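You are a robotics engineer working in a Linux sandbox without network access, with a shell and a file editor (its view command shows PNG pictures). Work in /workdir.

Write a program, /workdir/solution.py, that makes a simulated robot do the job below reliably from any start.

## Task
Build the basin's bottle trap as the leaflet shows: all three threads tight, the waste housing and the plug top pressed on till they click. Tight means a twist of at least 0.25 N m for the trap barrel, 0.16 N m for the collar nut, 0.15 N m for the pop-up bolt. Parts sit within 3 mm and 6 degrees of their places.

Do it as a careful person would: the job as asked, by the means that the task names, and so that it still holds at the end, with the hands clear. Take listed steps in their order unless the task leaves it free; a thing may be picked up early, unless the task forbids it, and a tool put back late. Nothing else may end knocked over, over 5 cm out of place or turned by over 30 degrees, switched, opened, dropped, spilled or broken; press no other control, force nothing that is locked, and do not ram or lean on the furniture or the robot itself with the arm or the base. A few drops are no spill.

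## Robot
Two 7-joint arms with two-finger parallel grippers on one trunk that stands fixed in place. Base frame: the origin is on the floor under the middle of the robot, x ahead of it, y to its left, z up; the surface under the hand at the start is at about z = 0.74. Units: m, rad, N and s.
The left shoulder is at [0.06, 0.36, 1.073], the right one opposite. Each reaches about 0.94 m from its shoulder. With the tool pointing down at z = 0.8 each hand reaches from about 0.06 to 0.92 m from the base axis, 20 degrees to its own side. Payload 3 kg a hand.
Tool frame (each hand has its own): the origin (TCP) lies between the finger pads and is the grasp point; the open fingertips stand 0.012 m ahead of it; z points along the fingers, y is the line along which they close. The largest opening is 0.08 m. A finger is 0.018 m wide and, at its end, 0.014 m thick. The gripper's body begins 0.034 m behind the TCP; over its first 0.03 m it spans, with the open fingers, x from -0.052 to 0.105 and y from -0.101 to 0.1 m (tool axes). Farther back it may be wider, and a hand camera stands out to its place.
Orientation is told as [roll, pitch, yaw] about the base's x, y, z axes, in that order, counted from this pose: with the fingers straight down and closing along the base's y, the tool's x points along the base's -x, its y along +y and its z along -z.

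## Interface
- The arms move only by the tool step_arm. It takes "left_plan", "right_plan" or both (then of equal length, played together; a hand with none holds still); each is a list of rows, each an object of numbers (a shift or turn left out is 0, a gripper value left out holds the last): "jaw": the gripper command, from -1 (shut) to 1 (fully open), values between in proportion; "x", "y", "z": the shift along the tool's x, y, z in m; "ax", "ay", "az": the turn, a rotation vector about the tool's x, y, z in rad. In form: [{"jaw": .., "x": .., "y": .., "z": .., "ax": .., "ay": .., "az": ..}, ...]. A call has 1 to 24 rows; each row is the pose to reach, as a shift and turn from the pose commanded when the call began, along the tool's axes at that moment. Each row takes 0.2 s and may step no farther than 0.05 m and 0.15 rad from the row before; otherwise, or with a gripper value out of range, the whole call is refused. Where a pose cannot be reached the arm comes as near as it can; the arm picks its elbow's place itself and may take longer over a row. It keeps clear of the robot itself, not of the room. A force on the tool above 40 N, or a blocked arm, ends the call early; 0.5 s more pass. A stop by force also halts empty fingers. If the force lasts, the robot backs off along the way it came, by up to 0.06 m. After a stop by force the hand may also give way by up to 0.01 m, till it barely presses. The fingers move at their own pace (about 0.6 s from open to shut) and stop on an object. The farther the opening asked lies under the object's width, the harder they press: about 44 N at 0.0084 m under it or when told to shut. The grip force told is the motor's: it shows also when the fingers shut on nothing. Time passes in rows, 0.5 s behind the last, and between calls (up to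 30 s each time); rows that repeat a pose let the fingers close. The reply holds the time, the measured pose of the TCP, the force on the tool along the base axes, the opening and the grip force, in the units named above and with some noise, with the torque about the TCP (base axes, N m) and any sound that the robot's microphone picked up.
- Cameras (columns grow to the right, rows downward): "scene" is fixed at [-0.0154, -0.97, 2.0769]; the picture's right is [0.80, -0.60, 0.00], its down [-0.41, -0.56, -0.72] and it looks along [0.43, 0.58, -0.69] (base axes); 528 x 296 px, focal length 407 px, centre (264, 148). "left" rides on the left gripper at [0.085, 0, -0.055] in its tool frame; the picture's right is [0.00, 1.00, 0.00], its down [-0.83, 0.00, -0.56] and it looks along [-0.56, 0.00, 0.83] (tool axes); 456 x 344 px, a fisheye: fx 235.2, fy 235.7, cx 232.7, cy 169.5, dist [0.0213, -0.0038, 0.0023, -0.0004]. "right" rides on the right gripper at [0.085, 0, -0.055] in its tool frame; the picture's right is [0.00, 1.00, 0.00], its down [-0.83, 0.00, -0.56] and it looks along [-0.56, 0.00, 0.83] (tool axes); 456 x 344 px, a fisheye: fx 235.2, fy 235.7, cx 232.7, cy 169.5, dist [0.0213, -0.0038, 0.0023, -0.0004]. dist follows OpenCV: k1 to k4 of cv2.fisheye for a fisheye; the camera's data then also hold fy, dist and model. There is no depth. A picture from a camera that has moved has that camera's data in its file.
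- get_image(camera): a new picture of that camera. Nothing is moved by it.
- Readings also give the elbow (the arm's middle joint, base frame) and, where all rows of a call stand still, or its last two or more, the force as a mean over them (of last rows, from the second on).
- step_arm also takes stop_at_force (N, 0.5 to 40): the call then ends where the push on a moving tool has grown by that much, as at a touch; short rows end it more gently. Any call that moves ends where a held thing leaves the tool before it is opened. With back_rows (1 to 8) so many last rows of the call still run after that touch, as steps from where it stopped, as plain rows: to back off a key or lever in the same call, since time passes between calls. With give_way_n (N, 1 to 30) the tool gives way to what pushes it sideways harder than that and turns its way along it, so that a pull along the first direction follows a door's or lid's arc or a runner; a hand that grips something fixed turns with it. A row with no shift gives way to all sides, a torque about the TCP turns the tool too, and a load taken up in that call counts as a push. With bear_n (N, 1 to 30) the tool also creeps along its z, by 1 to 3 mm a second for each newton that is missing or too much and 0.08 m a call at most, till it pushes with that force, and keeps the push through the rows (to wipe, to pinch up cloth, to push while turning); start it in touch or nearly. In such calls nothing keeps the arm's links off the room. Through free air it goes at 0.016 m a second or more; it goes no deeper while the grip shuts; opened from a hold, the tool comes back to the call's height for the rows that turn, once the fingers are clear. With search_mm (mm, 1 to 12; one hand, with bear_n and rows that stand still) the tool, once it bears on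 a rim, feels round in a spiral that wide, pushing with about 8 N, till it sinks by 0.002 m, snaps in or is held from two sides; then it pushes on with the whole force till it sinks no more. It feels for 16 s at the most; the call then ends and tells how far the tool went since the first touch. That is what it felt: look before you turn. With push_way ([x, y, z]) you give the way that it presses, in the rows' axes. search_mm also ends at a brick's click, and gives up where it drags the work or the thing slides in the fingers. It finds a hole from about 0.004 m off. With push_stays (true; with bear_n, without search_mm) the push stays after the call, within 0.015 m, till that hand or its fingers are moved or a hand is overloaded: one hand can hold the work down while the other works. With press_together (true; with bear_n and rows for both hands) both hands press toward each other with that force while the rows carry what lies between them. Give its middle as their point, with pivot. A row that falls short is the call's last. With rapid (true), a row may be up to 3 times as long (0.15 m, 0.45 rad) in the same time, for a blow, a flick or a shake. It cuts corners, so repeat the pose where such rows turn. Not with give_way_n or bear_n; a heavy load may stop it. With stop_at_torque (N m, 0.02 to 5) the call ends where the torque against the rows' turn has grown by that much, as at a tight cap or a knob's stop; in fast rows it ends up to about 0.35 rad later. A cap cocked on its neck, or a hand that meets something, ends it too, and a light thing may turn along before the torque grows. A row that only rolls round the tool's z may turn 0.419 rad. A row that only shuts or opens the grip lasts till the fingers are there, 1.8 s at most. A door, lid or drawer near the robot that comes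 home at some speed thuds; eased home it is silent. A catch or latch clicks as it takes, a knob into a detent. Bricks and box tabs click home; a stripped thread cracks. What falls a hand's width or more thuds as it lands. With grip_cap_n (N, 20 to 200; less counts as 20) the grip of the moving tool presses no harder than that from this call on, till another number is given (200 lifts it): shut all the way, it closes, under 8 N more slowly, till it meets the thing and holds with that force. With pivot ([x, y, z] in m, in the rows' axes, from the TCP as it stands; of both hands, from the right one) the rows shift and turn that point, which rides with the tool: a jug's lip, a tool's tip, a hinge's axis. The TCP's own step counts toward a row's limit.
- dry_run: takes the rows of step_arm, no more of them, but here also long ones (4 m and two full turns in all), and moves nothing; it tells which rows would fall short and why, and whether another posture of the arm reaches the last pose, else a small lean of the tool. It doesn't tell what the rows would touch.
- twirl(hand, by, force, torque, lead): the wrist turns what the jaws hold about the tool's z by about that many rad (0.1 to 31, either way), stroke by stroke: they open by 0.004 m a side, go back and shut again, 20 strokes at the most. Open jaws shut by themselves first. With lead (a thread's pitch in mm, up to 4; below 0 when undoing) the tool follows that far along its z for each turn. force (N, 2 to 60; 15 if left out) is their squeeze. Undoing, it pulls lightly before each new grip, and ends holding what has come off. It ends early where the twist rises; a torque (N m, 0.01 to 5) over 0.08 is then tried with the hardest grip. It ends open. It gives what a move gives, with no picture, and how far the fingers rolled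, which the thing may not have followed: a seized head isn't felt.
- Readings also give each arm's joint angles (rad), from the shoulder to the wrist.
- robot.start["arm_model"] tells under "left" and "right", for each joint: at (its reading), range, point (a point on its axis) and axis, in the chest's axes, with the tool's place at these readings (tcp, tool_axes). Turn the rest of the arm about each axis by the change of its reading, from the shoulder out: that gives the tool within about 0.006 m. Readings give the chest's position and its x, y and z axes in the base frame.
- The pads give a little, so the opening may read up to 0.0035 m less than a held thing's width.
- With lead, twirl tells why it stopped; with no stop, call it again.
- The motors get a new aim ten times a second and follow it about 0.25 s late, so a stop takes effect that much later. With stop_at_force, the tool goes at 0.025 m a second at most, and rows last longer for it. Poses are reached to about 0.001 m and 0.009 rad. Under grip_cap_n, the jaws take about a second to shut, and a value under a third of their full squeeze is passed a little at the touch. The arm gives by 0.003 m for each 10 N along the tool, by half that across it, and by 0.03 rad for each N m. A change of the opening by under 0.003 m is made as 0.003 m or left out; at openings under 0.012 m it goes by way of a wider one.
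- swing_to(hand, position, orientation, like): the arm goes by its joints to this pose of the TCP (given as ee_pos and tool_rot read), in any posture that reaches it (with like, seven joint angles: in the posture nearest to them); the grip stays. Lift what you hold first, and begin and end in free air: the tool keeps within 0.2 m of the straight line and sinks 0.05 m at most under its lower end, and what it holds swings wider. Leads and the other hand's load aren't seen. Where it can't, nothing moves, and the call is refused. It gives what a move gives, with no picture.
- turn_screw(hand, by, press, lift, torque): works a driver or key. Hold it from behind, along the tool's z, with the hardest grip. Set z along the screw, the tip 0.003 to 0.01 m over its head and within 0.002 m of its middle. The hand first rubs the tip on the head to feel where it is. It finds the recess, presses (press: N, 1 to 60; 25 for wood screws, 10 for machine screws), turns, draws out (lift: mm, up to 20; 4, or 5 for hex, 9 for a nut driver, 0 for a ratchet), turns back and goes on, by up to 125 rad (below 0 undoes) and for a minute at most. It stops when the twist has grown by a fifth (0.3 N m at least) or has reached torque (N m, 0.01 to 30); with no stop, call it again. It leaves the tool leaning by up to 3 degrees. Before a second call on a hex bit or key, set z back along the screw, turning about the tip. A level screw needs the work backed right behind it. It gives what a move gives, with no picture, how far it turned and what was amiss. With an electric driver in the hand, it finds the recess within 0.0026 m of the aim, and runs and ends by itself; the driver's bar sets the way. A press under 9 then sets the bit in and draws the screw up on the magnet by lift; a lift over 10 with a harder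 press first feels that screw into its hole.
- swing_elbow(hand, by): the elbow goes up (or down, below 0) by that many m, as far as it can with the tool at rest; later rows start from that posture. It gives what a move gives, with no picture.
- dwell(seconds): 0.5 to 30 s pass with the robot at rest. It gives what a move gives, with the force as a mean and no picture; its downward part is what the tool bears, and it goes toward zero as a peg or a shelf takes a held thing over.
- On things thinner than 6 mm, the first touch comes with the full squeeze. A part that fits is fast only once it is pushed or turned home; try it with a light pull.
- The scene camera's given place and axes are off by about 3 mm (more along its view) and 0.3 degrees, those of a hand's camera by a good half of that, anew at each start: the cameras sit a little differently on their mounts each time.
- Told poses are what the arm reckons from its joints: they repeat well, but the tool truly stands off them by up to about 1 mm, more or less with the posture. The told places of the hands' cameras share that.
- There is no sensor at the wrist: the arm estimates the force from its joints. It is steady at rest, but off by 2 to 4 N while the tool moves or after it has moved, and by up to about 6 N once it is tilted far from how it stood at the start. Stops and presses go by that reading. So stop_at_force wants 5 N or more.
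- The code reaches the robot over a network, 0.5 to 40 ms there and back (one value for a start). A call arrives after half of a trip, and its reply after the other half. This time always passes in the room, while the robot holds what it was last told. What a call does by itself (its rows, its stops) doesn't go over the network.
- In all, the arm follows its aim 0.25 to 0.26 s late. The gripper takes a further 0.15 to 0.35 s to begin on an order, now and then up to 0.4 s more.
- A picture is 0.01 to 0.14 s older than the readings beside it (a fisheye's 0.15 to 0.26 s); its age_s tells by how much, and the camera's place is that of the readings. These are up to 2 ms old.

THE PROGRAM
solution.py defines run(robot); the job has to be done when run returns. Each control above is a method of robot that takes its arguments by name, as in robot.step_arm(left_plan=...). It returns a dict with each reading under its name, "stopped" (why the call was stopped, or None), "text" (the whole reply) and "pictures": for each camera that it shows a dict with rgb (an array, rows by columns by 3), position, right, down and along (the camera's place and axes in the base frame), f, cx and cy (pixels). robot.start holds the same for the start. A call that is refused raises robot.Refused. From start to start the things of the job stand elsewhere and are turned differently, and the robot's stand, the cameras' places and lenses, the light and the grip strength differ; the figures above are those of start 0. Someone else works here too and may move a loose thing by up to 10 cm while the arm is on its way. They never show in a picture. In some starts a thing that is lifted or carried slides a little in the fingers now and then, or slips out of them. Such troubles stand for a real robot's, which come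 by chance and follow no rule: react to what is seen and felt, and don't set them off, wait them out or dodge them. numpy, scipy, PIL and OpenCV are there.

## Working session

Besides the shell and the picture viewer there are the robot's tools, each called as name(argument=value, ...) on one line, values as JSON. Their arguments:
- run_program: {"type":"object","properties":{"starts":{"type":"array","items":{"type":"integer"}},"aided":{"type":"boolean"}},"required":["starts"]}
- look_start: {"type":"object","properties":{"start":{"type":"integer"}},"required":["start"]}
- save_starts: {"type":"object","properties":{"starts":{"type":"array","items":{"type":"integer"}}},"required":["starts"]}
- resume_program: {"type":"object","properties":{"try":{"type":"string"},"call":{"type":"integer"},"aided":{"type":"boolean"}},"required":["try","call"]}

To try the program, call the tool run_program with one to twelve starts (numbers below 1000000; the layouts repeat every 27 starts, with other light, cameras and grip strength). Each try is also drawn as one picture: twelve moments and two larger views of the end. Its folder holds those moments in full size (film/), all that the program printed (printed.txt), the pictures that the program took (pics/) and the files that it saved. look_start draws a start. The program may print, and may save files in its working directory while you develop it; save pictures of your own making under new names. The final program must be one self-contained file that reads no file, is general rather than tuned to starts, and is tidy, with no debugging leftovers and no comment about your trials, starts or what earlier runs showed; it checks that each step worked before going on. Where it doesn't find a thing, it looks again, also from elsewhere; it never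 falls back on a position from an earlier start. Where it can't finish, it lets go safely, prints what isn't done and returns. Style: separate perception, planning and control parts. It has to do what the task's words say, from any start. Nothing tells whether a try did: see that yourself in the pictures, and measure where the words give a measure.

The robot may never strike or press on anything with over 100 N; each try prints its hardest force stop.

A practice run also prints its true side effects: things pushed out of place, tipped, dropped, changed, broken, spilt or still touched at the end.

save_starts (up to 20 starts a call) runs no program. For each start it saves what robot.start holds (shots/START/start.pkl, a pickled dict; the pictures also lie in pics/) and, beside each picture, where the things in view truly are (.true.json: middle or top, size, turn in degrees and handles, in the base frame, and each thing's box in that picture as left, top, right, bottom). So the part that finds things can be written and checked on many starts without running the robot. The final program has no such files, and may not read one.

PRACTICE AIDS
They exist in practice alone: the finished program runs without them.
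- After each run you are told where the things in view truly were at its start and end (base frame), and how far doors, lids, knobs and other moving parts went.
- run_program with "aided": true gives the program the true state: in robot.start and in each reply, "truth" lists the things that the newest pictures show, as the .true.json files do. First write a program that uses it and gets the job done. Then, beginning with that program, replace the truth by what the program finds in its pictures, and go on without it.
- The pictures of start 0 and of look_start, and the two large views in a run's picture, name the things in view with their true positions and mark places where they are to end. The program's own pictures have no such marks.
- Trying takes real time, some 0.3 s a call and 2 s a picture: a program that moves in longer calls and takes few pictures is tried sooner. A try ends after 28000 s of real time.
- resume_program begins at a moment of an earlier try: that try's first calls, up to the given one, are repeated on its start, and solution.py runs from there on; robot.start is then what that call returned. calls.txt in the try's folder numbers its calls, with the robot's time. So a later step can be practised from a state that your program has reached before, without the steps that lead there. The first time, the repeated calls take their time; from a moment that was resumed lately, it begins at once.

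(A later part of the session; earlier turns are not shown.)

```bash
cd /workdir; wc -l src/*.py; cat src/50_control.py
```

```text
   253 src/10_geometry.py
   200 src/20_shapes.py
   471 src/30_perception.py
   537 src/40_planning.py
   340 src/50_control.py
   550 src/60_job.py
  2351 total


# ======================================================================
# Control
# ======================================================================

ROWS, ROW_SHIFT, ROW_TURN, ROW_ROLL = 24, 0.04, 0.13, 0.4
TWIST_STEP = 0.14
TOUCH, FIRM_SQUEEZE, RING_SQUEEZE = 7.0, 200, 20
PARKED = {"left": Pose([0.52, 0.45, 1.0], DOWN), "right": Pose([0.52, -0.45, 1.0], DOWN)}


class Setback(Exception):
    """A move or a check went wrong; the step starts anew from what is then seen."""


def rows_through(poses):
    """Each pose as a shift and a turn; a turn grows past half a circle where the poses go on that way."""
    rows, last = [], np.zeros(3)
    for pose in poses:
        vector = turn_of(pose.R)
        last = min(vector, vector - 2 * np.pi * unit(vector), key=lambda choice: np.linalg.norm(choice - last))
        rows.append(np.r_[pose.t, last])
    return np.array(rows)


def plan_of(rows):
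    return [dict(zip(("x", "y", "z", "ax", "ay", "az"), map(float, row))) for row in rows]


def paced(path, step):
    """Poses one row apart along a path, gathering speed at its start and losing it toward its end."""
    gaps = np.array([a.gap(b) for a, b in pairwise(path)])
    marks = np.r_[0, np.cumsum((gaps / (step, ROW_TURN)).max(axis=1) + 1e-9)]
    speeds = np.zeros(0)
    while speeds.sum() < marks[-1]:
        k = np.arange(len(speeds) + 1)
        speeds = np.minimum(np.minimum(0.4 * (k + 1), 0.15 * (k[::-1] + 1) ** 1.4 + 0.0015 / step), 1)
    places = np.interp(np.cumsum(speeds) / speeds.sum() * marks[-1], marks, np.arange(len(path)))
    firsts = np.minimum(places.astype(int), len(path) - 2)
    return [path[i].toward(path[i + 1], place - i) for i, place in zip(firsts, places)]


class Rig:
    """The robot's controls and readings, in terms of poses."""

    def __init__(self, robot):
        self.robot, self.readings, self.clicks = robot, dict(robot.start), 0
        self.mounts = {hand: Pose() for hand in HANDS}

    def call(self, control, **arguments):
        try:
            reply = getattr(self.robot, control)(**arguments)
        except self.robot.Refused as refusal:
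            raise Setback(f"{control} was refused: {refusal}") from refusal
        self.readings.update(reply)
        self.clicks += "heard" in reply["text"] and any(word in reply["text"] for word in ("snap", "click"))
        return reply

    def pose(self, hand):
        R = Rotation.from_euler("xyz", self.readings[f"{hand}_tool_rot"]).as_matrix() @ DOWN
        return Pose(self.readings[f"{hand}_ee_pos"], R)

    def width(self, hand):
        return self.readings[f"{hand}_width"]

    def force(self, hand):
        return np.array(self.readings[f"{hand}_contact_force"])

    def moment(self, hand, point):
        """The moment on a hand about the vertical through a point."""
        lever = self.pose(hand).t - point
        return self.readings[f"{hand}_wrist_torque"][2] + np.cross(lever, self.force(hand))[2]

    def look(self, hand):
        time.sleep(0.3)
        picture = self.call("get_image", camera=hand)["pictures"][hand]
        return View(picture, hand, self.pose(hand), self.width(hand), self.mounts)

    def step(self, hand, rows, stop_at_force=None):
        """Plays rows from the pose last commanded. Returns whether the touch that was asked for ended them."""
        guard = {"stop_at_force": stop_at_force} if stop_at_force else {}
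        stopped = self.call("step_arm", **{f"{hand}_plan": plan_of(rows)}, **guard)["stopped"]
        if stopped and not (stop_at_force and "as was asked" in stopped):
            raise Setback(stopped)
        return bool(stopped)

    def follow(self, hand, poses, stop_at_force=None):
        """Takes the tool through poses one row apart. Returns whether a touch ended the way."""
        while poses:
            back = self.pose(hand).inverse()
            rows = rows_through([back @ pose for pose in poses[:ROWS]])
            leaps = np.linalg.norm(np.diff(rows[:, 3:], axis=0), axis=1) > 0.148
            count = leaps.argmax() + 1 if leaps.any() else len(rows)
            if self.step(hand, rows[:count], stop_at_force):
                return True
            distance, angle = self.pose(hand).gap(poses[count - 1])
            if distance > 0.007 or angle > 0.05:
                raise Setback(f"the {hand} arm fell short of its aim")
            poses = poses[count:]
        return False

    def move(self, hand, goal, step=ROW_SHIFT / 2, stop_at_force=None):
        return self.follow(hand, paced([self.pose(hand), goal], step), stop_at_force)

    def trim(self, hand, goal):
        """Corrects what a move has left over, as long as that helps."""
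        before = np.inf
        for _ in range(3):
            error = max(np.array(self.pose(hand).gap(goal)) / (0.0005, 0.007))
            if error < 1 or error > 0.8 * before:
                return
            self.move(hand, goal)
            before = error

    def feel(self, hand, goal, step=0.004, force=TOUCH):
        """Moves slowly toward the goal till something stops the hand twice. Returns how far short it stands."""
        short = np.inf
        for _ in range(5):
            touched = self.move(hand, goal, step, force)
            before, short = short, self.pose(hand).gap(goal)[0]
            if not touched or short > before - 0.001:
                break
        return short

    def reaches(self, hand, poses):
        """Whether the arm can follow these poses from where it stands."""
        back = self.pose(hand).inverse()
        picks = np.unique(np.linspace(0, len(poses) - 1, ROWS).round().astype(int))
        rows = rows_through([back @ poses[i] for i in picks])
        return "fall short" not in self.call("dry_run", **{f"{hand}_plan": plan_of(rows)})["text"]

    def push(self, hand, depth):
        """Lowers the hand's aim, whatever holds the hand back."""
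        down = -self.pose(hand).R[2]
        self.step(hand, [np.r_[down * depth * share, 0, 0, 0] for share in (0.5, 1, 1)])

    def swivel(self, hand, angle, sink=0.0):
        """Turns the hand's aim clockwise about the vertical through its pads, and lowers it on the way."""
        down = -self.pose(hand).R[2]
        axis, stride = (Z, ROW_ROLL) if down[2] > 0.9995 else (down, ROW_TURN)
        calls = int(abs(angle) / stride / (ROWS - 3)) + 1
        count = int(abs(angle) / stride / calls + 0.7) + 1
        shares = np.cumsum([0.5] + [1] * (count - 1) + [0.5]) / count / calls
        rows = [np.r_[axis * sink * s + PAD_CENTRE * (Z - turn(axis * angle * s) @ Z), axis * angle * s] for s in shares]
        for _ in range(calls):
            self.step(hand, rows)

    def set_jaws(self, hand, opening, squeeze=None):
        cap = {"grip_cap_n": squeeze} if squeeze else {}
        self.call("step_arm", **{f"{hand}_plan": [{"jaw": float(np.clip(opening / 0.04 - 1, -1, 1))}]}, **cap)

    def grip(self, hand, width, squeeze=FIRM_SQUEEZE):
        """Shuts the fingers and checks that they hold something of this width."""
        for _ in range(2):
            self.set_jaws(hand, 0.0, squeeze)
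            if self.width(hand) < width + 0.002:
                break
        if not self.holds(hand, width):
            raise Setback(f"the {hand} hand has shut to {self.width(hand):.4f} m, not to {width:.4f} m")

    def holds(self, hand, width):
        return max(width - 0.0045, 0.0018) < self.width(hand) < width + 0.003

    def swing(self, hand, goal, joints):
        angles = Rotation.from_matrix(goal.R @ DOWN).as_euler("xyz")
        self.call("swing_to", hand=hand, position=goal.t.tolist(), orientation=angles.tolist(), like=joints.tolist())


# What a hand has taken: the part, how the hand holds it now, and how it rested before.
Load = namedtuple("Load", "name grasp rested")
# Places round the aim at which a part is tried when it lands on a rim.
TRIALS = [np.zeros(3)] + [radius * heading(k * np.pi / 3 + twist)
                          for radius, twist in ((0.0013, 0), (0.0026, np.pi / 6)) for k in (0, 3, 1, 4, 2, 5)]


class Hands:
    """Moves of the hands among the things: travelling, taking, putting, pressing and turning."""

    def __init__(self, rig, planner, world):
        self.rig, self.planner, self.world = rig, planner, world
        self.loads, self.at_work = dict.fromkeys(HANDS), dict.fromkeys(HANDS, True)

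    def travel(self, hand, goal, opening=None, near=(), alone=True):
        """Takes a hand through the air to a pose; unless told otherwise, the other hand first leaves the board."""
        rig, load = self.rig, self.loads[hand]
        if alone and self.at_work[other(hand)] and not self._leave(other(hand)):
            self.park(hand)
            self.park(other(hand))
        if opening is not None and abs(rig.width(hand) - opening) > 0.002:
            rig.set_jaws(hand, opening)
        if not self._take_route(hand, goal, near):
            if not self.at_work[hand]:
                raise Setback(f"the {hand} hand has no free way")
            self.park(hand)
            self.travel(hand, goal, opening, near, alone)
        self.at_work[hand] = True
        if load and not rig.holds(hand, load.grasp.width):
            raise Setback(f"the {load.name} is no longer held")

    def _take_route(self, hand, goal, near):
        rig, load, world = self.rig, self.loads[hand], self.world
        skin = load.grasp.tool.local(SHAPES[load.name].skin[::3]) if load else None
        beside = (rig.pose(other(hand)), rig.width(other(hand)))
        routes = self.planner.routes(world, hand, rig.pose(hand), goal, rig.width(hand), skin, near, beside)
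        for legs in islice(routes, 10):
            starts = [rig.pose(hand)] + [leg[-1] for leg in legs]
            poses = [pose for start, leg in zip(starts, legs) for pose in paced([start, *leg], ROW_SHIFT)]
            if rig.reaches(hand, poses):
                rig.follow(hand, poses)
                return True
        return False

    def park(self, hand):
        if not self._leave(hand):
            raise Setback(f"the {hand} hand has no free way off the board")

    def _leave(self, hand):
        """Takes a hand off the board and brings its arm back to an easy posture. Returns whether it had a way."""
        rig, goal = self.rig, PARKED[hand]
        if not self._take_route(hand, goal, ()):
            pose = rig.pose(hand)
            inward = 0.06 * unit((self.planner.arms[hand].shoulder - pose.t) * (1, 1, 0))
            ways = [pose.shifted(shift).at_height(max(pose.t[2], z))
                    for z in (1.08, 1.03) for shift in (2 * inward, inward, 0 * Z)]
            if not any(self._take_route(hand, way, ()) for way in ways):
                return False
        easy = self.planner.arms[hand].solve([goal])[2][0]
        if np.abs(rig.readings[f"{hand}_joint angles"] - easy).max() > 0.25:
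            rig.swing(hand, goal, easy)
        self.at_work[hand] = False
        return True

    def close_in(self, hand, tool, grasp, squeeze):
        """Brings the open fingers from a hover round a part, and shuts them."""
        rig = self.rig
        rig.move(hand, tool.backed(0.035), 0.01)
        rig.trim(hand, tool.backed(0.035))
        if rig.feel(hand, tool) > 0.0025:
            raise Setback("something is in the fingers' way")
        rig.trim(hand, tool)
        rig.grip(hand, grasp.width, squeeze)

    def take(self, hand, name, grasp):
        """Grips a part from a hover over it and lifts it a little."""
        tool = self.world.things[name] @ grasp.tool
        self.close_in(hand, tool, grasp, RING_SQUEEZE if name in RINGS else FIRM_SQUEEZE)
        self.loads[hand] = Load(name, grasp, self.world.things.pop(name))
        self.rig.move(hand, tool.shifted(0.03 * Z), 0.01)

    def let_go(self, hand, opening, back=HOVER):
        """Opens the fingers and draws them back along themselves."""
        self.rig.set_jaws(hand, opening)
        self.loads[hand] = None
        self.rig.move(hand, self.rig.pose(hand).backed(back), 0.012)

    def lower(self, hand, tool, entry, slack):
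        """Lowers what a hand holds to where the tool has this pose; entry is how far above that it may meet a rim.

        Where it stops more than the slack too high, it is raised and tried a little aside.
        """
        rig = self.rig
        for offset in TRIALS:
            above = tool.shifted(offset + (entry + 0.003) * Z)
            if rig.pose(hand).t[2] < above.t[2] - 0.001:
                rig.move(hand, rig.pose(hand).at_height(above.t[2]), 0.01)
            if rig.feel(hand, above) > 0.003:
                break
            rig.trim(hand, above)
            rig.feel(hand, tool.shifted(offset - OVERSHOOT * Z), 0.003)
            if rig.pose(hand).t[2] < tool.t[2] + slack:
                return
        raise Setback("the part does not go down to its place")

    def press(self, hand, tool, force, till_click=False):
        """Presses with the fingertips on what lies at the tool's pose. Returns whether it clicked."""
        rig, clicks, pushed = self.rig, self.rig.clicks, 0.0
        rig.move(hand, tool.shifted(0.008 * Z), 0.01)
        rig.trim(hand, tool.shifted(0.008 * Z))
        unloaded = rig.force(hand)[2]
        rig.feel(hand, tool.shifted(-0.012 * Z), 0.003)
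        try:
            while rig.force(hand)[2] - unloaded < force and pushed < 0.04 and not (till_click and rig.clicks > clicks):
                rig.push(hand, 0.0025)
                pushed += 0.0025
        finally:
            rig.push(hand, -pushed - 0.002)
            rig.move(hand, tool.shifted(HOVER * Z), 0.012)
        return rig.clicks > clicks

    def stroke_start(self, name, sweep):
        return Pose(self.world.things[name].t) @ sweep.first

    def come_round(self, name, sweep):
        """Brings the open fingers from a hover down round a part, ready for a stroke."""
        tool = self.stroke_start(name, sweep)
        self.rig.trim(sweep.hand, tool.shifted(HOVER * Z))
        if self.rig.feel(sweep.hand, tool) > 0.003:
            raise Setback("something is in the fingers' way")
        self.rig.trim(sweep.hand, tool)

    def swing_back(self, name, sweep, angle):
        """Opens the fingers after a stroke and turns them back to its start."""
        self.rig.set_jaws(sweep.hand, HOLDS[name][0] + 0.012)
        self.rig.swivel(sweep.hand, -angle, -0.001)
        self.rig.trim(sweep.hand, self.stroke_start(name, sweep))

    def wind(self, name, sweep, angle):
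        """Turns a threaded part clockwise, stroke by stroke, and leans on it so that the thread bites."""
        rig, hand, thread, lean = self.rig, sweep.hand, THREADS[name], 0.006
        strokes = int(np.ceil(angle / sweep.angle))
        for stroke in range(strokes):
            if stroke:
                self.swing_back(name, sweep, angle / strokes)
            lead = np.clip(self.world.proud(name), 0, thread.pitch * angle / strokes / (2 * np.pi))
            rig.grip(hand, HOLDS[name][0], 30)
            rig.push(hand, lean)
            height = rig.pose(hand).t[2]
            rig.swivel(hand, angle / strokes, lead)
            sunk = np.clip(height - rig.pose(hand).t[2] + 0.0003, 0, lead)
            rig.push(hand, sunk - lead - lean)
            self.world.things[name] = self.world.things[name].shifted(-sunk * Z)

    def twist(self, name, sweep, unloaded):
        """Twists a part against the other hand till that has told a high twist for a good while; returns the twist.

        The squeeze is so light that the fingers slip before the thread is overloaded.
        """
        rig, hand, thread, twists = self.rig, sweep.hand, THREADS[name], []
        steps, axis = max(int(min(sweep.angle, 1.8) / TWIST_STEP), 1), self.world.things[name].t
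        for stroke in range(int(12 / (steps * TWIST_STEP)) + 1):
            if stroke:
                self.swing_back(name, sweep, steps * TWIST_STEP)
            rig.grip(hand, HOLDS[name][0], thread.squeeze)
            for _ in range(steps):
                rig.swivel(hand, TWIST_STEP)
                twists.append(unloaded - rig.moment(other(hand), axis))
                if len(twists) >= 10 and np.percentile(twists[-10:], 25) > 1.3 * thread.twist:
                    return np.median(twists[-10:])
        return np.median(twists[-10:])
```

```bash
cd /workdir; cat src/60_job.py | head -420
```

```text
# ======================================================================
# The job
# ======================================================================

# Where each hand stands to look over the table, and the region in which the board is sought.
LOOKOUTS = {"right": ((0.704, -0.06), (0.754, -0.22), (0.704, -0.38)),
            "left": ((0.704, 0.42), (0.754, 0.26), (0.704, 0.10))}
LOOKOUT_Z, LOOKOUT_PITCH = 0.941, 0.316
BOARD_REGION = (np.array([0.6, -0.25]), np.array([0.93, 0.25]))
LIKELY = 0.46


class Scout:
    """Takes the hand cameras to where they see the things, and keeps the world up to date."""

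    def __init__(self, hands):
        self.hands, self.rig, self.planner, self.world = hands, hands.rig, hands.planner, hands.world
        self.inspected = set()

    def look_over_table(self, shift=0 * Z):
        views = []
        for hand, places in LOOKOUTS.items():
            for x, y in places:
                tool = Pose([x, y, LOOKOUT_Z], pointing(np.pi, LOOKOUT_PITCH)).shifted(shift)
                for rise in (0.0, 0.05, 0.1):
                    if np.isfinite(self.planner.costs(self.world, hand, [[tool.shifted(rise * Z)]], 0.08)[0]):
                        self.hands.travel(hand, tool.shifted(rise * Z), 0.08)
                        views.append(self.rig.look(hand))
                        break
        return views

    def look_from_all_sides(self):
        """Views of the board's middle with each hand turned four ways."""
        views = []
        for hand, side in zip(HANDS, (1, -1)):
            for yaw in (1.5, 0.2, -1.1, -2.4):
                place = self.world.board(np.array([0, 0.17 * side, 0.137]))
                self.hands.travel(hand, Pose([min(place[0] - 0.03, 0.72), *place[1:]], pointing(np.pi + side * yaw)))
                views.append(self.rig.look(hand))
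        return views

    def table_bounds(self):
        return self.world.board.t[:2] - BOARD_HALF - 0.1, self.world.board.t[:2] + BOARD_HALF + 0.1

    def survey(self):
        """Finds the board, corrects the cameras' mounts and finds all the parts."""
        world = self.world
        for shift in (0 * Z, 0.04 * Z - 0.06 * X):
            views = self.look_over_table(shift)
            board = find_board(views, *BOARD_REGION)
            if board:
                break
        else:
            raise Setback("the board with the holder is not to be seen")
        world.set_board(board)
        score, base = settle("base", Pose(board.t), best_views(views, board.t, 4), world.others())
        if score > DOUBTFUL:
            world.things["base"] = upright(base).at_height(BOARD_Z)
        for name, place in zip(("seal", "gasket"), RAILS):
            self.seek(name, views, board.t[:2] + place - 0.03, board.t[:2] + place + 0.03)
        calibrate(views + self.look_from_all_sides(), world)
        for name in RESTS:
            if name not in world.things:
                self.seek(name, views, *self.table_bounds())

    def seek(self, name, views, low, high, least=DOUBTFUL):
        """Searches the views for a part within the bounds. Returns whether it was found."""
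        score, pose = search(name, views, self.world, low, high, enough=LIKELY)
        if score > least:
            self.world.things[name] = squared(name, pose)
            self.inspected.discard(name)
        return score > least

    def look_at(self, point, distance, count=2, views=(), worth=lambda tool: 0.0, **angles):
        """Views of a point from so many different sides, the given views among them."""
        options, views = self.planner.viewpoints(self.world, point, distance, **angles), list(views)

        def effort(option):
            cost, hand, tool = option
            sight = unit(point - (tool @ CAMERA).t)
            sameness = sum(max(0.8 - between(sight, unit(point - view.camera.t)), 0) for view in views)
            way, angle = self.rig.pose(hand).gap(tool)
            return cost + way + 0.15 * angle + 0.6 * (not self.hands.at_work[hand]) + 6 * sameness - worth(tool)

        for _ in range(count + 3):
            if not options or len(views) >= count:
                break
            _, hand, tool = best = min(options, key=effort)
            options = [option for option in options if option[1] != hand or option[2].gap(tool)[1] > 0.3]
            try:
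                self.hands.travel(hand, tool, 0.08)
                views.append(self.rig.look(hand))
            except Setback as setback:
                print(f"No view from there: {setback}")
        return views

    def find(self, name, last_place=None):
        """Finds a part that is not where it was thought to be: first round that place, then all over the table."""
        world = self.world
        if last_place is None and name in world.things:
            last_place = world.middle(name)
        world.things.pop(name, None)
        if last_place is not None:
            views = self.look_at(np.r_[last_place[:2], BOARD_Z + 0.03], 0.25, pitches=(0, 18, 34))
            if self.seek(name, views, last_place[:2] - 0.13, last_place[:2] + 0.13, LIKELY):
                return
        for shift in (0 * Z, 0.04 * Z - 0.06 * X):
            if self.seek(name, self.look_over_table(shift), *self.table_bounds()):
                return
        raise Setback(f"the {name} is not to be seen")

    def inspect(self, name):
        """Looks closely at a part that does not plainly stand on the board."""
        world, pose = self.world, self.world.things[name]
        margin = (BOARD_HALF - np.abs(world.board.local(pose.t)[:2])).min()
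        if name in self.inspected or (pose.tilt < 0.1 and margin > 0.01):
            return
        middle = world.middle(name)
        views = self.look_at(middle, 0.16)
        score, pose = refit(name, pose, views, world) if views else (0.0, pose)
        if score < SURE and views:
            found = search(name, views, world, middle[:2] - 0.025, middle[:2] + 0.025)
            score, pose = max((score, pose), found, key=lambda choice: choice[0])
        if score < DOUBTFUL:
            raise Setback(f"the {name} is not where it was")
        world.things[name] = squared(name, pose)
        if name == "bolt":
            self.find_bolt_thread()
        self.inspected.add(name)

    def find_bolt_thread(self):
        """Tells the bolt's two ends apart by the ripple of its thread."""
        world, ripples = self.world, np.zeros((0, 2))
        for distance in (0.075, 0.085, 0.1):
            pose, middle = world.things["bolt"], world.middle("bolt")
            views = self.look_at(middle, distance, 1, pitches=(0, -10, 10), bearings=(0.0, 0.2, 0.4),
                                 worth=lambda tool: -8 * abs(unit((tool @ CAMERA).t - middle) @ pose.axis))
            for view in views:
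                score, near = settle("bolt", pose, [view], world.others("bolt"), known=True)
                if score < 0.25:
                    raise Setback("the bolt is not where it was")
                ends = (near, end_for_end("bolt", squared("bolt", near)))
                ripples = np.r_[ripples, [[thread_ripple(end, view) for end in ends]]]
            foot, head = np.nan_to_num(ripples, nan=0.0).max(axis=0, initial=0.0)
            if max(foot, head) > 2.5 * min(foot, head) > 0:
                break
        if head > foot:
            world.things["bolt"] = squared("bolt", end_for_end("bolt", world.things["bolt"]))

    def confirm(self, name, views):
        """Checks that a loose part still rests as it was seen, and takes over its finer pose."""
        before, middle = self.world.things[name], self.world.middle(name)
        score, pose = refit(name, before, views, self.world)
        if score < DOUBTFUL:
            raise Setback(f"the {name} is not where it was")
        self.world.things[name] = pose
        if np.linalg.norm(self.world.middle(name) - middle) > 0.008 or before.gap(pose)[1] > 0.25:
            raise Setback(f"the {name} rests otherwise than was thought")

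    def aim_at(self, name, views, screens=()):
        """Takes over the place of a part on the trap, whose height is known. Returns whether the views show it."""
        world = self.world
        score, pose = settle(name, world.things[name], views, [*world.others(name), *screens], AT_HEIGHT, known=True)
        if score > DOUBTFUL:
            world.things[name] = pose
        return score > DOUBTFUL

    def track(self, name, views):
        """Takes over the pose of a part on the trap, at whatever height. Returns whether the views show it."""
        score, pose = fit_on_trap(name, views, self.world) if views else (0.0, None)
        if score > DOUBTFUL:
            heights = BOARD_Z + np.array([STEPS[name].seat, STEPS[name].rest])
            errors = np.abs(heights - pose.t[2])
            self.world.things[name] = pose.at_height(heights[errors.argmin()]) if errors.min() < 0.0015 else pose
        return score > DOUBTFUL

    def look_at_trap(self, name, count=2, views=()):
        top = self.world.place_for(name, STEPS[name].rest + SHAPES[name].height).t
        return self.look_at(top, 0.16 if name == "barrel" else 0.13, count, views)

    def sees_on_trap(self, name, views=()):
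        """Whether a part sits on the trap, as seen from two sides and in doubt from four."""
        for count in (2, 4):
            views = self.look_at_trap(name, count, views)
            if self.track(name, views) and self.world.is_put_on(name):
                return True
        return False


class Job:
    """The leaflet's steps, each with its checks and its ways out of trouble."""

    def __init__(self, robot):
        self.rig, self.planner, self.world = Rig(robot), Planner(robot.start), World()
        self.hands = Hands(self.rig, self.planner, self.world)
        self.scout = Scout(self.hands)
        self.barred, self.handled, self.fastened, self.done = [], None, set(), []

    def build(self):
        self.attempt(self.scout.survey, "finding the parts")
        for name in STEPS:
            if name == "sieve":
                self.clear_ahead()
            self.attempt(lambda: self.install(name), f"fitting the {name}")
            self.done.append(name)

    def attempt(self, action, what, tries=8):
        """Does something till it works, setting things right after each setback."""
        self.barred = []
        for k in range(tries):
            try:
                if k:
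                    self.recover()
                return action()
            except Setback as setback:
                print(f"While {what}: {setback}")
        raise Setback(f"gave up {what}")

    def free_hands(self):
        """Sets down what the hands carry and draws them back from what they touch."""
        rig, hands = self.rig, self.hands
        for hand in sorted(HANDS, key=lambda hand: -rig.pose(hand).axis[2]):
            load = hands.loads[hand]
            if load and rig.holds(hand, load.grasp.width):
                self.raise_load(hand)
                self.set_down(hand)
            elif hands.at_work[hand]:
                width = load.grasp.opening if load else rig.width(hand)
                gripping = rig.readings[f"{hand}_finger_force"] > 8 and width > 0.002
                near = min(self.planner.hand_room(self.world, [rig.pose(hand)], width)[:2]) < 0.01
                if load or gripping or near:
                    hands.let_go(hand, min(width + 0.009 * gripping, 0.08), 0.04)

    def recover(self):
        """Frees the hands and finds the part that was being handled."""
        world = self.world
        places = [self.rig.pose(hand).t for hand, load in self.hands.loads.items() if load]
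        self.free_hands()
        name = self.handled
        if name is None:
            return
        place = world.middle(name) if name in world.things else places[0] if places else None
        if name in self.fastened:
            self.scout.sees_on_trap(name)
        else:
            world.built = [built for built in world.built if built != name]
            at_trap = place is not None and world.is_at_trap(Pose(place))
            if at_trap:
                world.things.setdefault(name, world.place_for(name, STEPS[name].rest))
            if not (at_trap and self.scout.track(name, self.scout.look_at_trap(name, 3))):
                self.scout.find(name, place)
        self.handled = None

    def clear_ahead(self):
        """Moves away the parts that the growing trap would put out of the hands' reach."""
        world = self.world
        for name in world.loose():
            if list(STEPS).index(name) > list(STEPS).index("barrel") and world.aside(name) < 0.14:
                in_outlet_sweep = world.top(name) > BOARD_Z + 0.06 and world.aside(name) < 0.1
                if in_outlet_sweep or self.planner.will_be_blocked(world, name):
                    try:
                        self.attempt(lambda: self.move_aside(name), f"moving the {name} aside", 4)
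                    except Setback as setback:
                        print(f"Left for later: {setback}")
                        self.recover()

    def install(self, name):
        world = self.world
        if name not in world.built:
            if name not in world.things:
                self.scout.find(name)
            if not (world.is_put_on(name) or world.is_at_trap(world.things[name]) and self.scout.sees_on_trap(name)):
                self.bring(name)
            world.built.append(name)
        if name in THREADS:
            self.run_down(name)
            self.tighten(name)
        elif name in CLICKS:
            self.click_home(name)
        elif name in RINGS:
            self.seat_ring(name)

    # Carrying

    def with_room(self, plan, point, spare=()):
        """The plan for the world as it is; if there is none, a loose part near the point is first moved aside."""
        world, result = self.world, plan(self.world)
        neighbours = [name for name in world.loose() if name not in spare]
        for name in sorted(neighbours, key=lambda name: np.linalg.norm(world.middle(name) - point))[:3]:
            if result is None and plan(world.changed(**{name: None})) is not None:
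                self.move_aside(name, spare)
                result = plan(world)
        if result is None:
            raise Setback("no hand has room there")
        return result

    def bring(self, name):
        """Takes a part to the trap, by way of a free spot if no grasp serves both where it is and there."""
        for _ in range(3):
            self.handled = name
            self.scout.inspect(name)
            carry = self.planner.to_trap(self.world, name, self.barred)
            if carry and carry.cost < 7:
                self.fetch(name, carry)
                return self.put_on(carry.hand, name, carry.targets)
            self.move_aside(name)
        raise Setback(f"no hand can take the {name} to the trap")

    def move_aside(self, name, spare=()):
        self.handled = name
        self.scout.inspect(name)
        carry = self.with_room(lambda world: self.planner.to_free_spot(world, name, self.barred),
                               self.world.middle(name), (name, *spare))
        self.fetch(name, carry)
        self.set_down(carry.hand, carry.targets)

    def fetch(self, name, carry):
        """Hovers over a part, checks where it is and takes it."""
        hand, grasp, views = carry.hand, carry.grasp, []
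        self.handled, tool = name, self.world.things[name] @ grasp.tool
        self.barred.append((hand, tool))
        hovers = [tool.backed(HOVER + 0.05), tool.backed(HOVER).shifted(0.05 * Z)]
        costs = self.planner.costs(self.world, hand, [[hover] for hover in hovers], grasp.opening)
        for hover in ([hovers[costs.argmin()]] if np.isfinite(costs.min()) else []) + [tool.backed(HOVER)]:
            self.hands.travel(hand, hover, grasp.opening, [name])
            views.append(self.rig.look(hand))
            self.scout.confirm(name, views)
        self.hands.take(hand, name, grasp)
        self.barred.pop()

    def check_load(self, hand, view):
        """Takes over how the hand holds its load from the view."""
        load = self.hands.loads[hand]
        score, held = fit_held(load.name, load.grasp.tool.inverse(), view)
        if score > 0.25:
            self.hands.loads[hand] = load._replace(grasp=load.grasp._replace(tool=held.inverse()))

    def best_target(self, hand, targets):
        name, grasp, _ = self.hands.loads[hand]
        costs = self.planner.put_costs(self.world, hand, name, grasp, targets, 0.003) if targets else np.array([np.inf])
        if not np.isfinite(costs.min()):
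            raise Setback(f"the {name} cannot be put there as it is held")
        return targets[np.argmin(costs + [0.15 * self.rig.pose(hand).gap(t @ grasp.tool)[1] for t in targets])]

    def raise_load(self, hand):
        """Lifts a load clear of the trap if it is there."""
        name, grasp, _ = self.hands.loads[hand]
        tool = self.rig.pose(hand)
        part = tool @ grasp.tool.inverse()
        if self.world.is_at_trap(part):
            clear = max(self.world.top(built) for built in ("holder", *self.world.built)) + OVER_TRAP
            self.rig.move(hand, tool.shifted(max(clear - part.t[2], 0) * Z), 0.01)

    def set_down(self, hand, targets=None):
        """Puts a hand's load on a free spot of the board."""
        rig, hands, world = self.rig, self.hands, self.world
        name, _, rested = hands.loads[hand]
        self.check_load(hand, rig.look(hand))
        if targets is None:
            targets = self.planner.resting_targets(world, name, nearest_rest(name, rested))
        target = self.best_target(hand, targets)
        hands.travel(hand, (target @ hands.loads[hand].grasp.tool).shifted(0.03 * Z))
        self.check_load(hand, rig.look(hand))
        grasp = hands.loads[hand].grasp
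        rig.feel(hand, (target @ grasp.tool).shifted(-0.006 * Z), 0.003)
        world.things[name] = squared(name, rig.pose(hand) @ grasp.tool.inverse())
        hands.let_go(hand, release_opening(grasp))
        score, pose = refit(name, world.things[name], [rig.look(hand)], world)
        if score < DOUBTFUL:
            raise Setback(f"the {name} did not stay where it was put")
        world.things[name], self.handled = squared(name, pose), None

    def put_on(self, hand, name, targets):
        """Holds a part over the trap, looks at both from two sides, lowers it and lets go."""
        rig, hands, world, step = self.rig, self.hands, self.world, STEPS[name]
        self.check_load(hand, rig.look(hand))
        target = self.best_target(hand, targets)
        over = target.at_height(max(world.top(built) for built in ("holder", *world.built)) + OVER_TRAP)
        grasp = hands.loads[hand].grasp
        sides = [pose @ grasp.tool for pose in spun(over, (0.8, -0.8, 0.45, -0.45))]
        costs = self.planner.costs(world, hand, [[side] for side in sides], grasp.width)
        costs += [0.2 * rig.pose(hand).gap(side)[1] + (k > 1) for k, side in enumerate(sides)]
        views = []
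        for hover in ([sides[costs.argmin()]] if costs.min() < 3 else []) + [over @ grasp.tool]:
            hands.travel(hand, hover, near=world.built)
            views.append(rig.look(hand))
        self.check_load(hand, views[-1])
        grasp = hands.loads[hand].grasp
        self.scout.aim_at(step.taker, views, [(name, view.tool @ grasp.tool.inverse()) for view in views])
        height = stop_height(name, grasp.tool.inverse())
        target = Pose(world.place_for(name, height).t, target.R)
        slack = np.inf if name in RINGS else 0.002 if name == "barrel" else 0.003
        hands.lower(hand, target @ grasp.tool, max(step.entry - height, 0.002), slack)
        world.things[name] = target
        hands.let_go(hand, release_opening(grasp))
        self.check_on_trap(name, [rig.look(hand)])

    def check_on_trap(self, name, views):
        if not self.scout.sees_on_trap(name, views):
            raise Setback(f"the {name} does not sit right on the trap")
        self.handled = None

    # Pressing

    def press_on(self, name, force, tried):
        """Presses on a part with the fingertips, across the ways that were tried."""
        options = self.planner.press_poses(self.world, name, tried)
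        if not options:
            raise Setback(f"no hand can press on the {name}")
        _, hand, tool = min(options, key=lambda o: o[0] + self.rig.pose(o[1]).gap(o[2]) @ np.array([2.0, 0.2]))
        tried.append(tool)
        self.handled, before = name, self.world.things[name].t
        self.hands.travel(hand, tool.shifted(HOVER * Z), PRESS_OPENINGS[name], self.world.built)
        self.scout.aim_at(name, [self.rig.look(hand)])
        if self.hands.press(hand, tool.shifted(self.world.things[name].t - before), force, name in CLICKS):
            self.fastened.add(name)
        self.check_on_trap(name, [self.rig.look(hand)])
```

```bash
cd /workdir; cat src/60_job.py | tail -n +421; cat devtail.py
```

```text
    def seat_ring(self, name):
        tried = []
        while self.world.proud(name) > 0.0018 or self.world.things[name].tilt > 0.07:
            if len(tried) == 3:
                raise Setback(f"the {name} does not go down to its seat")
            self.press_on(name, 8 + 5 * len(tried), tried)

    def click_home(self, name):
        tried = []
        while name not in self.fastened:
            if len(tried) == 2:
                raise Setback(f"the {name} does not click")
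            self.press_on(name, 34 + 3 * len(tried), tried)

    # Screwing

    def hover_for(self, name, sweep, alone=True):
        """Brings a hand over a part on the trap, ready to turn it. Returns as much of the sweep as it reaches."""
        self.handled, hands = name, self.hands
        hover = hands.stroke_start(name, sweep).shifted(HOVER * Z)
        hands.travel(sweep.hand, hover, HOLDS[name][0] + 0.012, self.world.built, alone)
        self.scout.aim_at(name, [self.rig.look(sweep.hand)])
        for angle in np.arange(sweep.angle, 0.3, -0.4):
            tool, axis = hands.stroke_start(name, sweep), self.world.things[name].t
            if self.rig.reaches(sweep.hand, [tool.turned(-a * Z, axis) for a in np.linspace(0, angle + 0.15, 16)]):
                return sweep._replace(angle=angle)
        raise Setback(f"the {sweep.hand} hand cannot turn the {name}")

    def turn_part(self, name, angle):
        """Turns a threaded part clockwise, then looks how high it stands and where the outlet points."""
        rig, world = self.rig, self.world
        sweeps = [sweep for sweep in (self.planner.sweep(world, hand, name) for hand in HANDS) if sweep]
        if not sweeps:
            raise Setback(f"no hand can turn the {name}")
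        sweep = self.hover_for(name, min(sweeps, key=lambda s: s.cost + 0.5 * (not self.hands.at_work[s.hand])))
        self.hands.come_round(name, sweep)
        self.hands.wind(name, sweep, angle)
        rig.set_jaws(sweep.hand, HOLDS[name][0] + 0.012)
        rig.move(sweep.hand, rig.pose(sweep.hand).shifted(HOVER * Z), 0.012)
        views = self.scout.look_at(world.things["barrel"].t + 0.09 * Z, 0.18, 3, [rig.look(sweep.hand)], pitches=(0, 18))
        if name != "barrel":
            self.scout.track("barrel", views)
        self.check_on_trap(name, views)
        if world.proud(name) < STEPS[name].rest - STEPS[name].seat - 0.003:
            self.fastened.add(name)

    def run_down(self, name):
        """Turns a part down its thread till it stands on its seat."""
        for _ in range(3):
            if self.world.proud(name) < 0.0017:
                return
            self.turn_part(name, 2 * np.pi * (self.world.proud(name) / THREADS[name].pitch + 0.3))
        raise Setback(f"the {name} does not go down its thread")

    def tighten(self, name):
        """Turns the outlet to where it suits, holds the trap with one hand and twists the part with the other."""
        world, planner, thread = self.world, self.planner, THREADS[name]
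        for _ in range(3):
            angle = self.with_room(lambda world: planner.outlet_turn(world, name), world.board.t)
            if angle == 0:
                break
            self.turn_part(name, angle)
        counter = self.with_room(lambda world: planner.counter(world, name), world.board.t)
        side = upright(world.things[thread.counter]) @ counter.grasp.tool
        self.hands.travel(counter.hand, side.backed(SIDE_HOVER).shifted(counter.lift * Z), counter.grasp.opening,
                          world.built)
        sweep = self.hover_for(name, counter.sweep, alone=False)
        self.hands.come_round(name, sweep)
        try:
            self.lift_trap(name, sweep.hand, counter.lift)
            twist = self.hands.twist(name, sweep, self.hold_trap(name, counter))
        finally:
            self.release_trap(name, sweep.hand, counter)
        if twist < 1.2 * thread.twist:
            raise Setback(f"the {name} took a twist of only {twist:.2f} N m")
        print(f"The {name} is tight with a twist of {twist:.2f} N m")
        self.fastened.add(name)
        self.check_on_trap(name, [self.rig.look(sweep.hand)])

    def shift_trap(self, shift):
        self.world.things.update(self.world.with_trap(lambda pose: pose.shifted(shift)).things)

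    def lift_trap(self, name, hand, lift):
        """Lifts the trap out of the holder by this part, where the other hand has to hold the base."""
        if lift:
            self.rig.grip(hand, HOLDS[name][0])
            self.shift_trap(lift * Z)
            self.rig.move(hand, self.rig.pose(hand).shifted(lift * Z), 0.012)

    def hold_trap(self, name, counter):
        """Grips the trap from the side. Returns the moment that this hand reads while nothing twists."""
        world, held = self.world, THREADS[name].counter
        self.scout.aim_at(held, [self.rig.look(counter.hand)])
        tool = upright(world.things[held]) @ counter.grasp.tool
        self.hands.close_in(counter.hand, tool, counter.grasp, FIRM_SQUEEZE)
        self.rig.call("dwell", seconds=0.5)
        return self.rig.moment(counter.hand, world.things[name].t)

    def release_trap(self, name, hand, counter):
        """Takes the side hand away, sets the trap back into the holder if it was lifted, and lets go of it."""
        rig, hands, world = self.rig, self.hands, self.world
        if rig.pose(counter.hand).axis[2] > -0.5:
            hands.let_go(counter.hand, counter.grasp.opening, SIDE_HOVER)
        lift = world.things["base"].t[2] - BOARD_Z
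        if lift > 0.02:
            self.shift_trap(-lift * Z)
            if rig.holds(hand, HOLDS[name][0]):
                rig.grip(hand, HOLDS[name][0])
                hands.lower(hand, rig.pose(hand).shifted(-lift * Z), STEPS["base"].entry, 0.005)
        rig.set_jaws(hand, HOLDS[name][0] + 0.012)
        rig.move(hand, rig.pose(hand).shifted(HOVER * Z), 0.012)

    def finish(self):
        """Frees the hands, takes them off the board and tells what is left undone."""
        for action in (self.free_hands, *(lambda hand=hand: self.hands.park(hand) for hand in HANDS)):
            try:
                action()
            except Setback as setback:
                print(f"While clearing the hands: {setback}")
        left = [name for name in STEPS if name not in self.done]
        print(f"Not done: {', '.join(left)}" if left else "The trap is built")


def run(robot):
    job = Job(robot)
    try:
        job.build()
    except Setback as setback:
        print(f"Stopping: {setback}")
    job.finish()


# ---- dev ----
import pickle, traceback, functools
_S=dict(n=0,saved=[],depth=0,rig=None,truth={},t0=time.time()); _F=open('log.txt','w')
_TN={'hair sieve':'sieve','base seal':'seal','dip tube':'tube','tube washer':'washer','waste gasket':'gasket','strainer flange':'flange','trap barrel':'barrel','collar nut':'nut','waste housing':'housing','pop-up bolt':'bolt','plug top':'plug','trap base':'base'}
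def _f(x):
    if isinstance(x,Pose): return f'<{x.t[0]*1000:.1f} {x.t[1]*1000:.1f} {x.t[2]*1000:.1f} t{np.degrees(x.tilt):.1f} x{np.degrees(azimuth(x.R[:,0])):.0f}>'
    if isinstance(x,(float,np.floating)): return f'{x:.4g}'
    if isinstance(x,np.ndarray): return str(np.round(x,4).tolist())
    if isinstance(x,Carry): return f'Carry({x.cost:.1f} {x.hand} {_f(x.grasp)})'
    if isinstance(x,Grasp): return f'G{_f(x.tool)}w{x.width}'
    if isinstance(x,(tuple,list)): return '('+' '.join(map(_f,x))+')' if len(x)<7 else f'[{len(x)}]'
    if isinstance(x,View): return f'v{x.k}'
    if isinstance(x,(str,int,bool,np.bool_)) or x is None: return str(x)
    return '.'
def _log(*a):
    r=_S['rig']; _F.write(f"{_S['n']:4d} {r.readings['time_s'] if r else 0:6.0f} "+' '*_S['depth']+' '.join(map(_f,a))+'\n'); _F.flush()
_print=print
def print(*a): _log('PRINT',*a); _print(f"[{_S['n']}]",*[str(x)[:170] for x in a])
def _tr(n):
    t=_S['truth'].get(n)
    return f"TRUTH {t['centre']} t{t['tilt']} y{t['yaw']}" if t else ''
def _trace(owner,name,after=None,enter=True):
    f=owner[name] if isinstance(owner,dict) else getattr(owner,name)
    def g(*a,**k):
        args=a if isinstance(owner,dict) else a[1:]
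        if enter: _log(name,*args)
        _S['depth']+=1; t=time.process_time()
        try: r=f(*a,**k)
        finally: _S['depth']-=1
        t=time.process_time()-t
        if not enter: _log(name,*args,'->',r,after(a,r) if after else '',f'cpu{t:.0f}' if t>2 else '')
        return r
    owner.__setitem__(name,g) if isinstance(owner,dict) else setattr(owner,name,g)
_call=Rig.call
def _c(self,control,**k):
    _S['n']+=1; _S['rig']=self; r=_call(self,control,**k)
    if r.get('stopped') and 'as was asked' not in r['stopped']: _log('STOPPED',r['stopped'])
    for l in r['text'].split('\n'):
        if 'heard' in l or 'fall short' in l: _log('TEXT',l[:220])
    return r
Rig.call=_c
_look=Rig.look
def _l(self,hand):
    v=_look(self,hand); v.k=len(_S['saved']); R=self.readings
    _S['truth']={_TN[t['name']]:t for t in R.get('truth') or [] if t['name'] in _TN}
    _S['saved'].append(dict(name=str(_S['n']),cam=hand,pic=R['pictures'][hand],truth=R.get('truth'),read={k:x for k,x in R.items() if k.startswith(hand)},
        things={k:(p.t,p.R) for k,p in _S['job'].world.things.items()},built=list(_S['job'].world.built),mounts={h:(m.t,m.R) for h,m in self.mounts.items()}))
    return v
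Rig.look=_l
def _mid(a,r):
    if r[1] is None: return ''
    off=SHAPES[a[0]].middle+(0.0175*X if a[0]=='barrel' else 0); return f'mid{_f(r[1](off))} '+_tr(a[0])
def _held(a,r):
    off=SHAPES[a[0]].middle+(0.0175*X if a[0]=='barrel' else 0); d=a[1].gap(r[1]); return f'd{_f(r[1].t-a[1].t)} a{d[1]:.3f} mid{_f((a[2].tool@r[1])(off))} '+_tr(a[0])
G=globals()
for n in('refit','fit_on_trap','search'): _trace(G,n,_mid,False)
_trace(G,'fit_held',_held,False); _trace(G,'thread_ripple',None,False)
_trace(Rig,'feel',lambda a,r:f'at{_f(a[0].pose(a[1]))} F{_f(a[0].force(a[1]))}',False)
_trace(Rig,'grip',lambda a,r:f"w{a[0].width(a[1])} f{a[0].readings[a[1]+'_finger_force']}",False)
_trace(Rig,'push',lambda a,r:f'z{a[0].pose(a[1]).t[2]:.4f} F{_f(a[0].force(a[1]))}',False)
_trace(Rig,'moment',lambda a,r:f"top{a[0].readings[other(a[1])+'_wrist_torque'][2]:.2f} yaw{azimuth(a[0].pose(a[1]).R[:,1]):.3f}",False); _trace(Rig,'swing')
for n in('to_trap','to_free_spot','outlet_turn'): _trace(Planner,n,None,False)
for n in('travel','_leave','take','let_go','lower','press','wind','twist'): _trace(Hands,n)
for n in('survey','find','inspect','look_at'): _trace(Scout,n)
for n in('recover','move_aside','set_down','put_on','press_on','turn_part','tighten','hold_trap','release_trap'): _trace(Job,n)
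_trace(Scout,'aim_at',lambda a,r:_f(a[0].world.things[a[1]])+_tr(a[1]),False)
_install=Job.install
def _i(self,name):
    _log('=====',name,f"real{time.time()-_S['t0']:.0f} cpu{time.process_time():.0f}"); _dump(self); return _install(self,name)
_tighten=Job.tighten
def _t(self,name): _dump(self); return _tighten(self,name)
Job.tighten=_t
def _dump(self):
    w=self.world; P=lambda p:(p.t,p.R)
    pickle.dump(dict(things={k:P(p) for k,p in w.things.items()},board=P(w.board),built=w.built,mounts={h:P(m) for h,m in self.rig.mounts.items()},done=self.done,fastened=self.fastened,at_work=self.hands.at_work,inspected=self.scout.inspected,start=_S['start'],n=_S['n'],readings={k:x for k,x in self.rig.readings.items() if k not in('pictures','truth')}),open(f"state{_S['n']}.pkl",'wb'))
Job.install=_i
def run(robot):
    st=pickle.load(open(RESUME,'rb')) if RESUME else None
    if st:
        for k,x in {**st['readings'],**st['start']}.items(): robot.start.setdefault(k,x)
    _S['start']={k:robot.start[k] for k in('arm_model','chest position','chest axes')}
    job=_S['job']=Job(robot); _S['rig']=job.rig
    try:
        try:
            if st:
                w=job.world; w.board=Pose(*st['board']); w.things.update({k:Pose(*p) for k,p in st['things'].items()}); w.built+=st['built']; job.done+=st['done']; job.fastened|=st.get('fastened',set())
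                job.rig.mounts.update({h:Pose(*p) for h,p in st['mounts'].items()}); job.hands.at_work.update(st['at_work']); job.scout.inspected|=st['inspected']; _S['n']=st['n']
                for name in STEPS:
                    if name not in job.done: job.attempt(lambda:job.install(name),f'fitting the {name}'); job.done.append(name)
            else: job.build()
        except Setback as s: print(f'Stopping: {s}')
        job.finish()
    except Exception: _print(traceback.format_exc()[-900:]); _log(traceback.format_exc())
    finally: pickle.dump(_S['saved'],open('saved.pkl','wb'))
```

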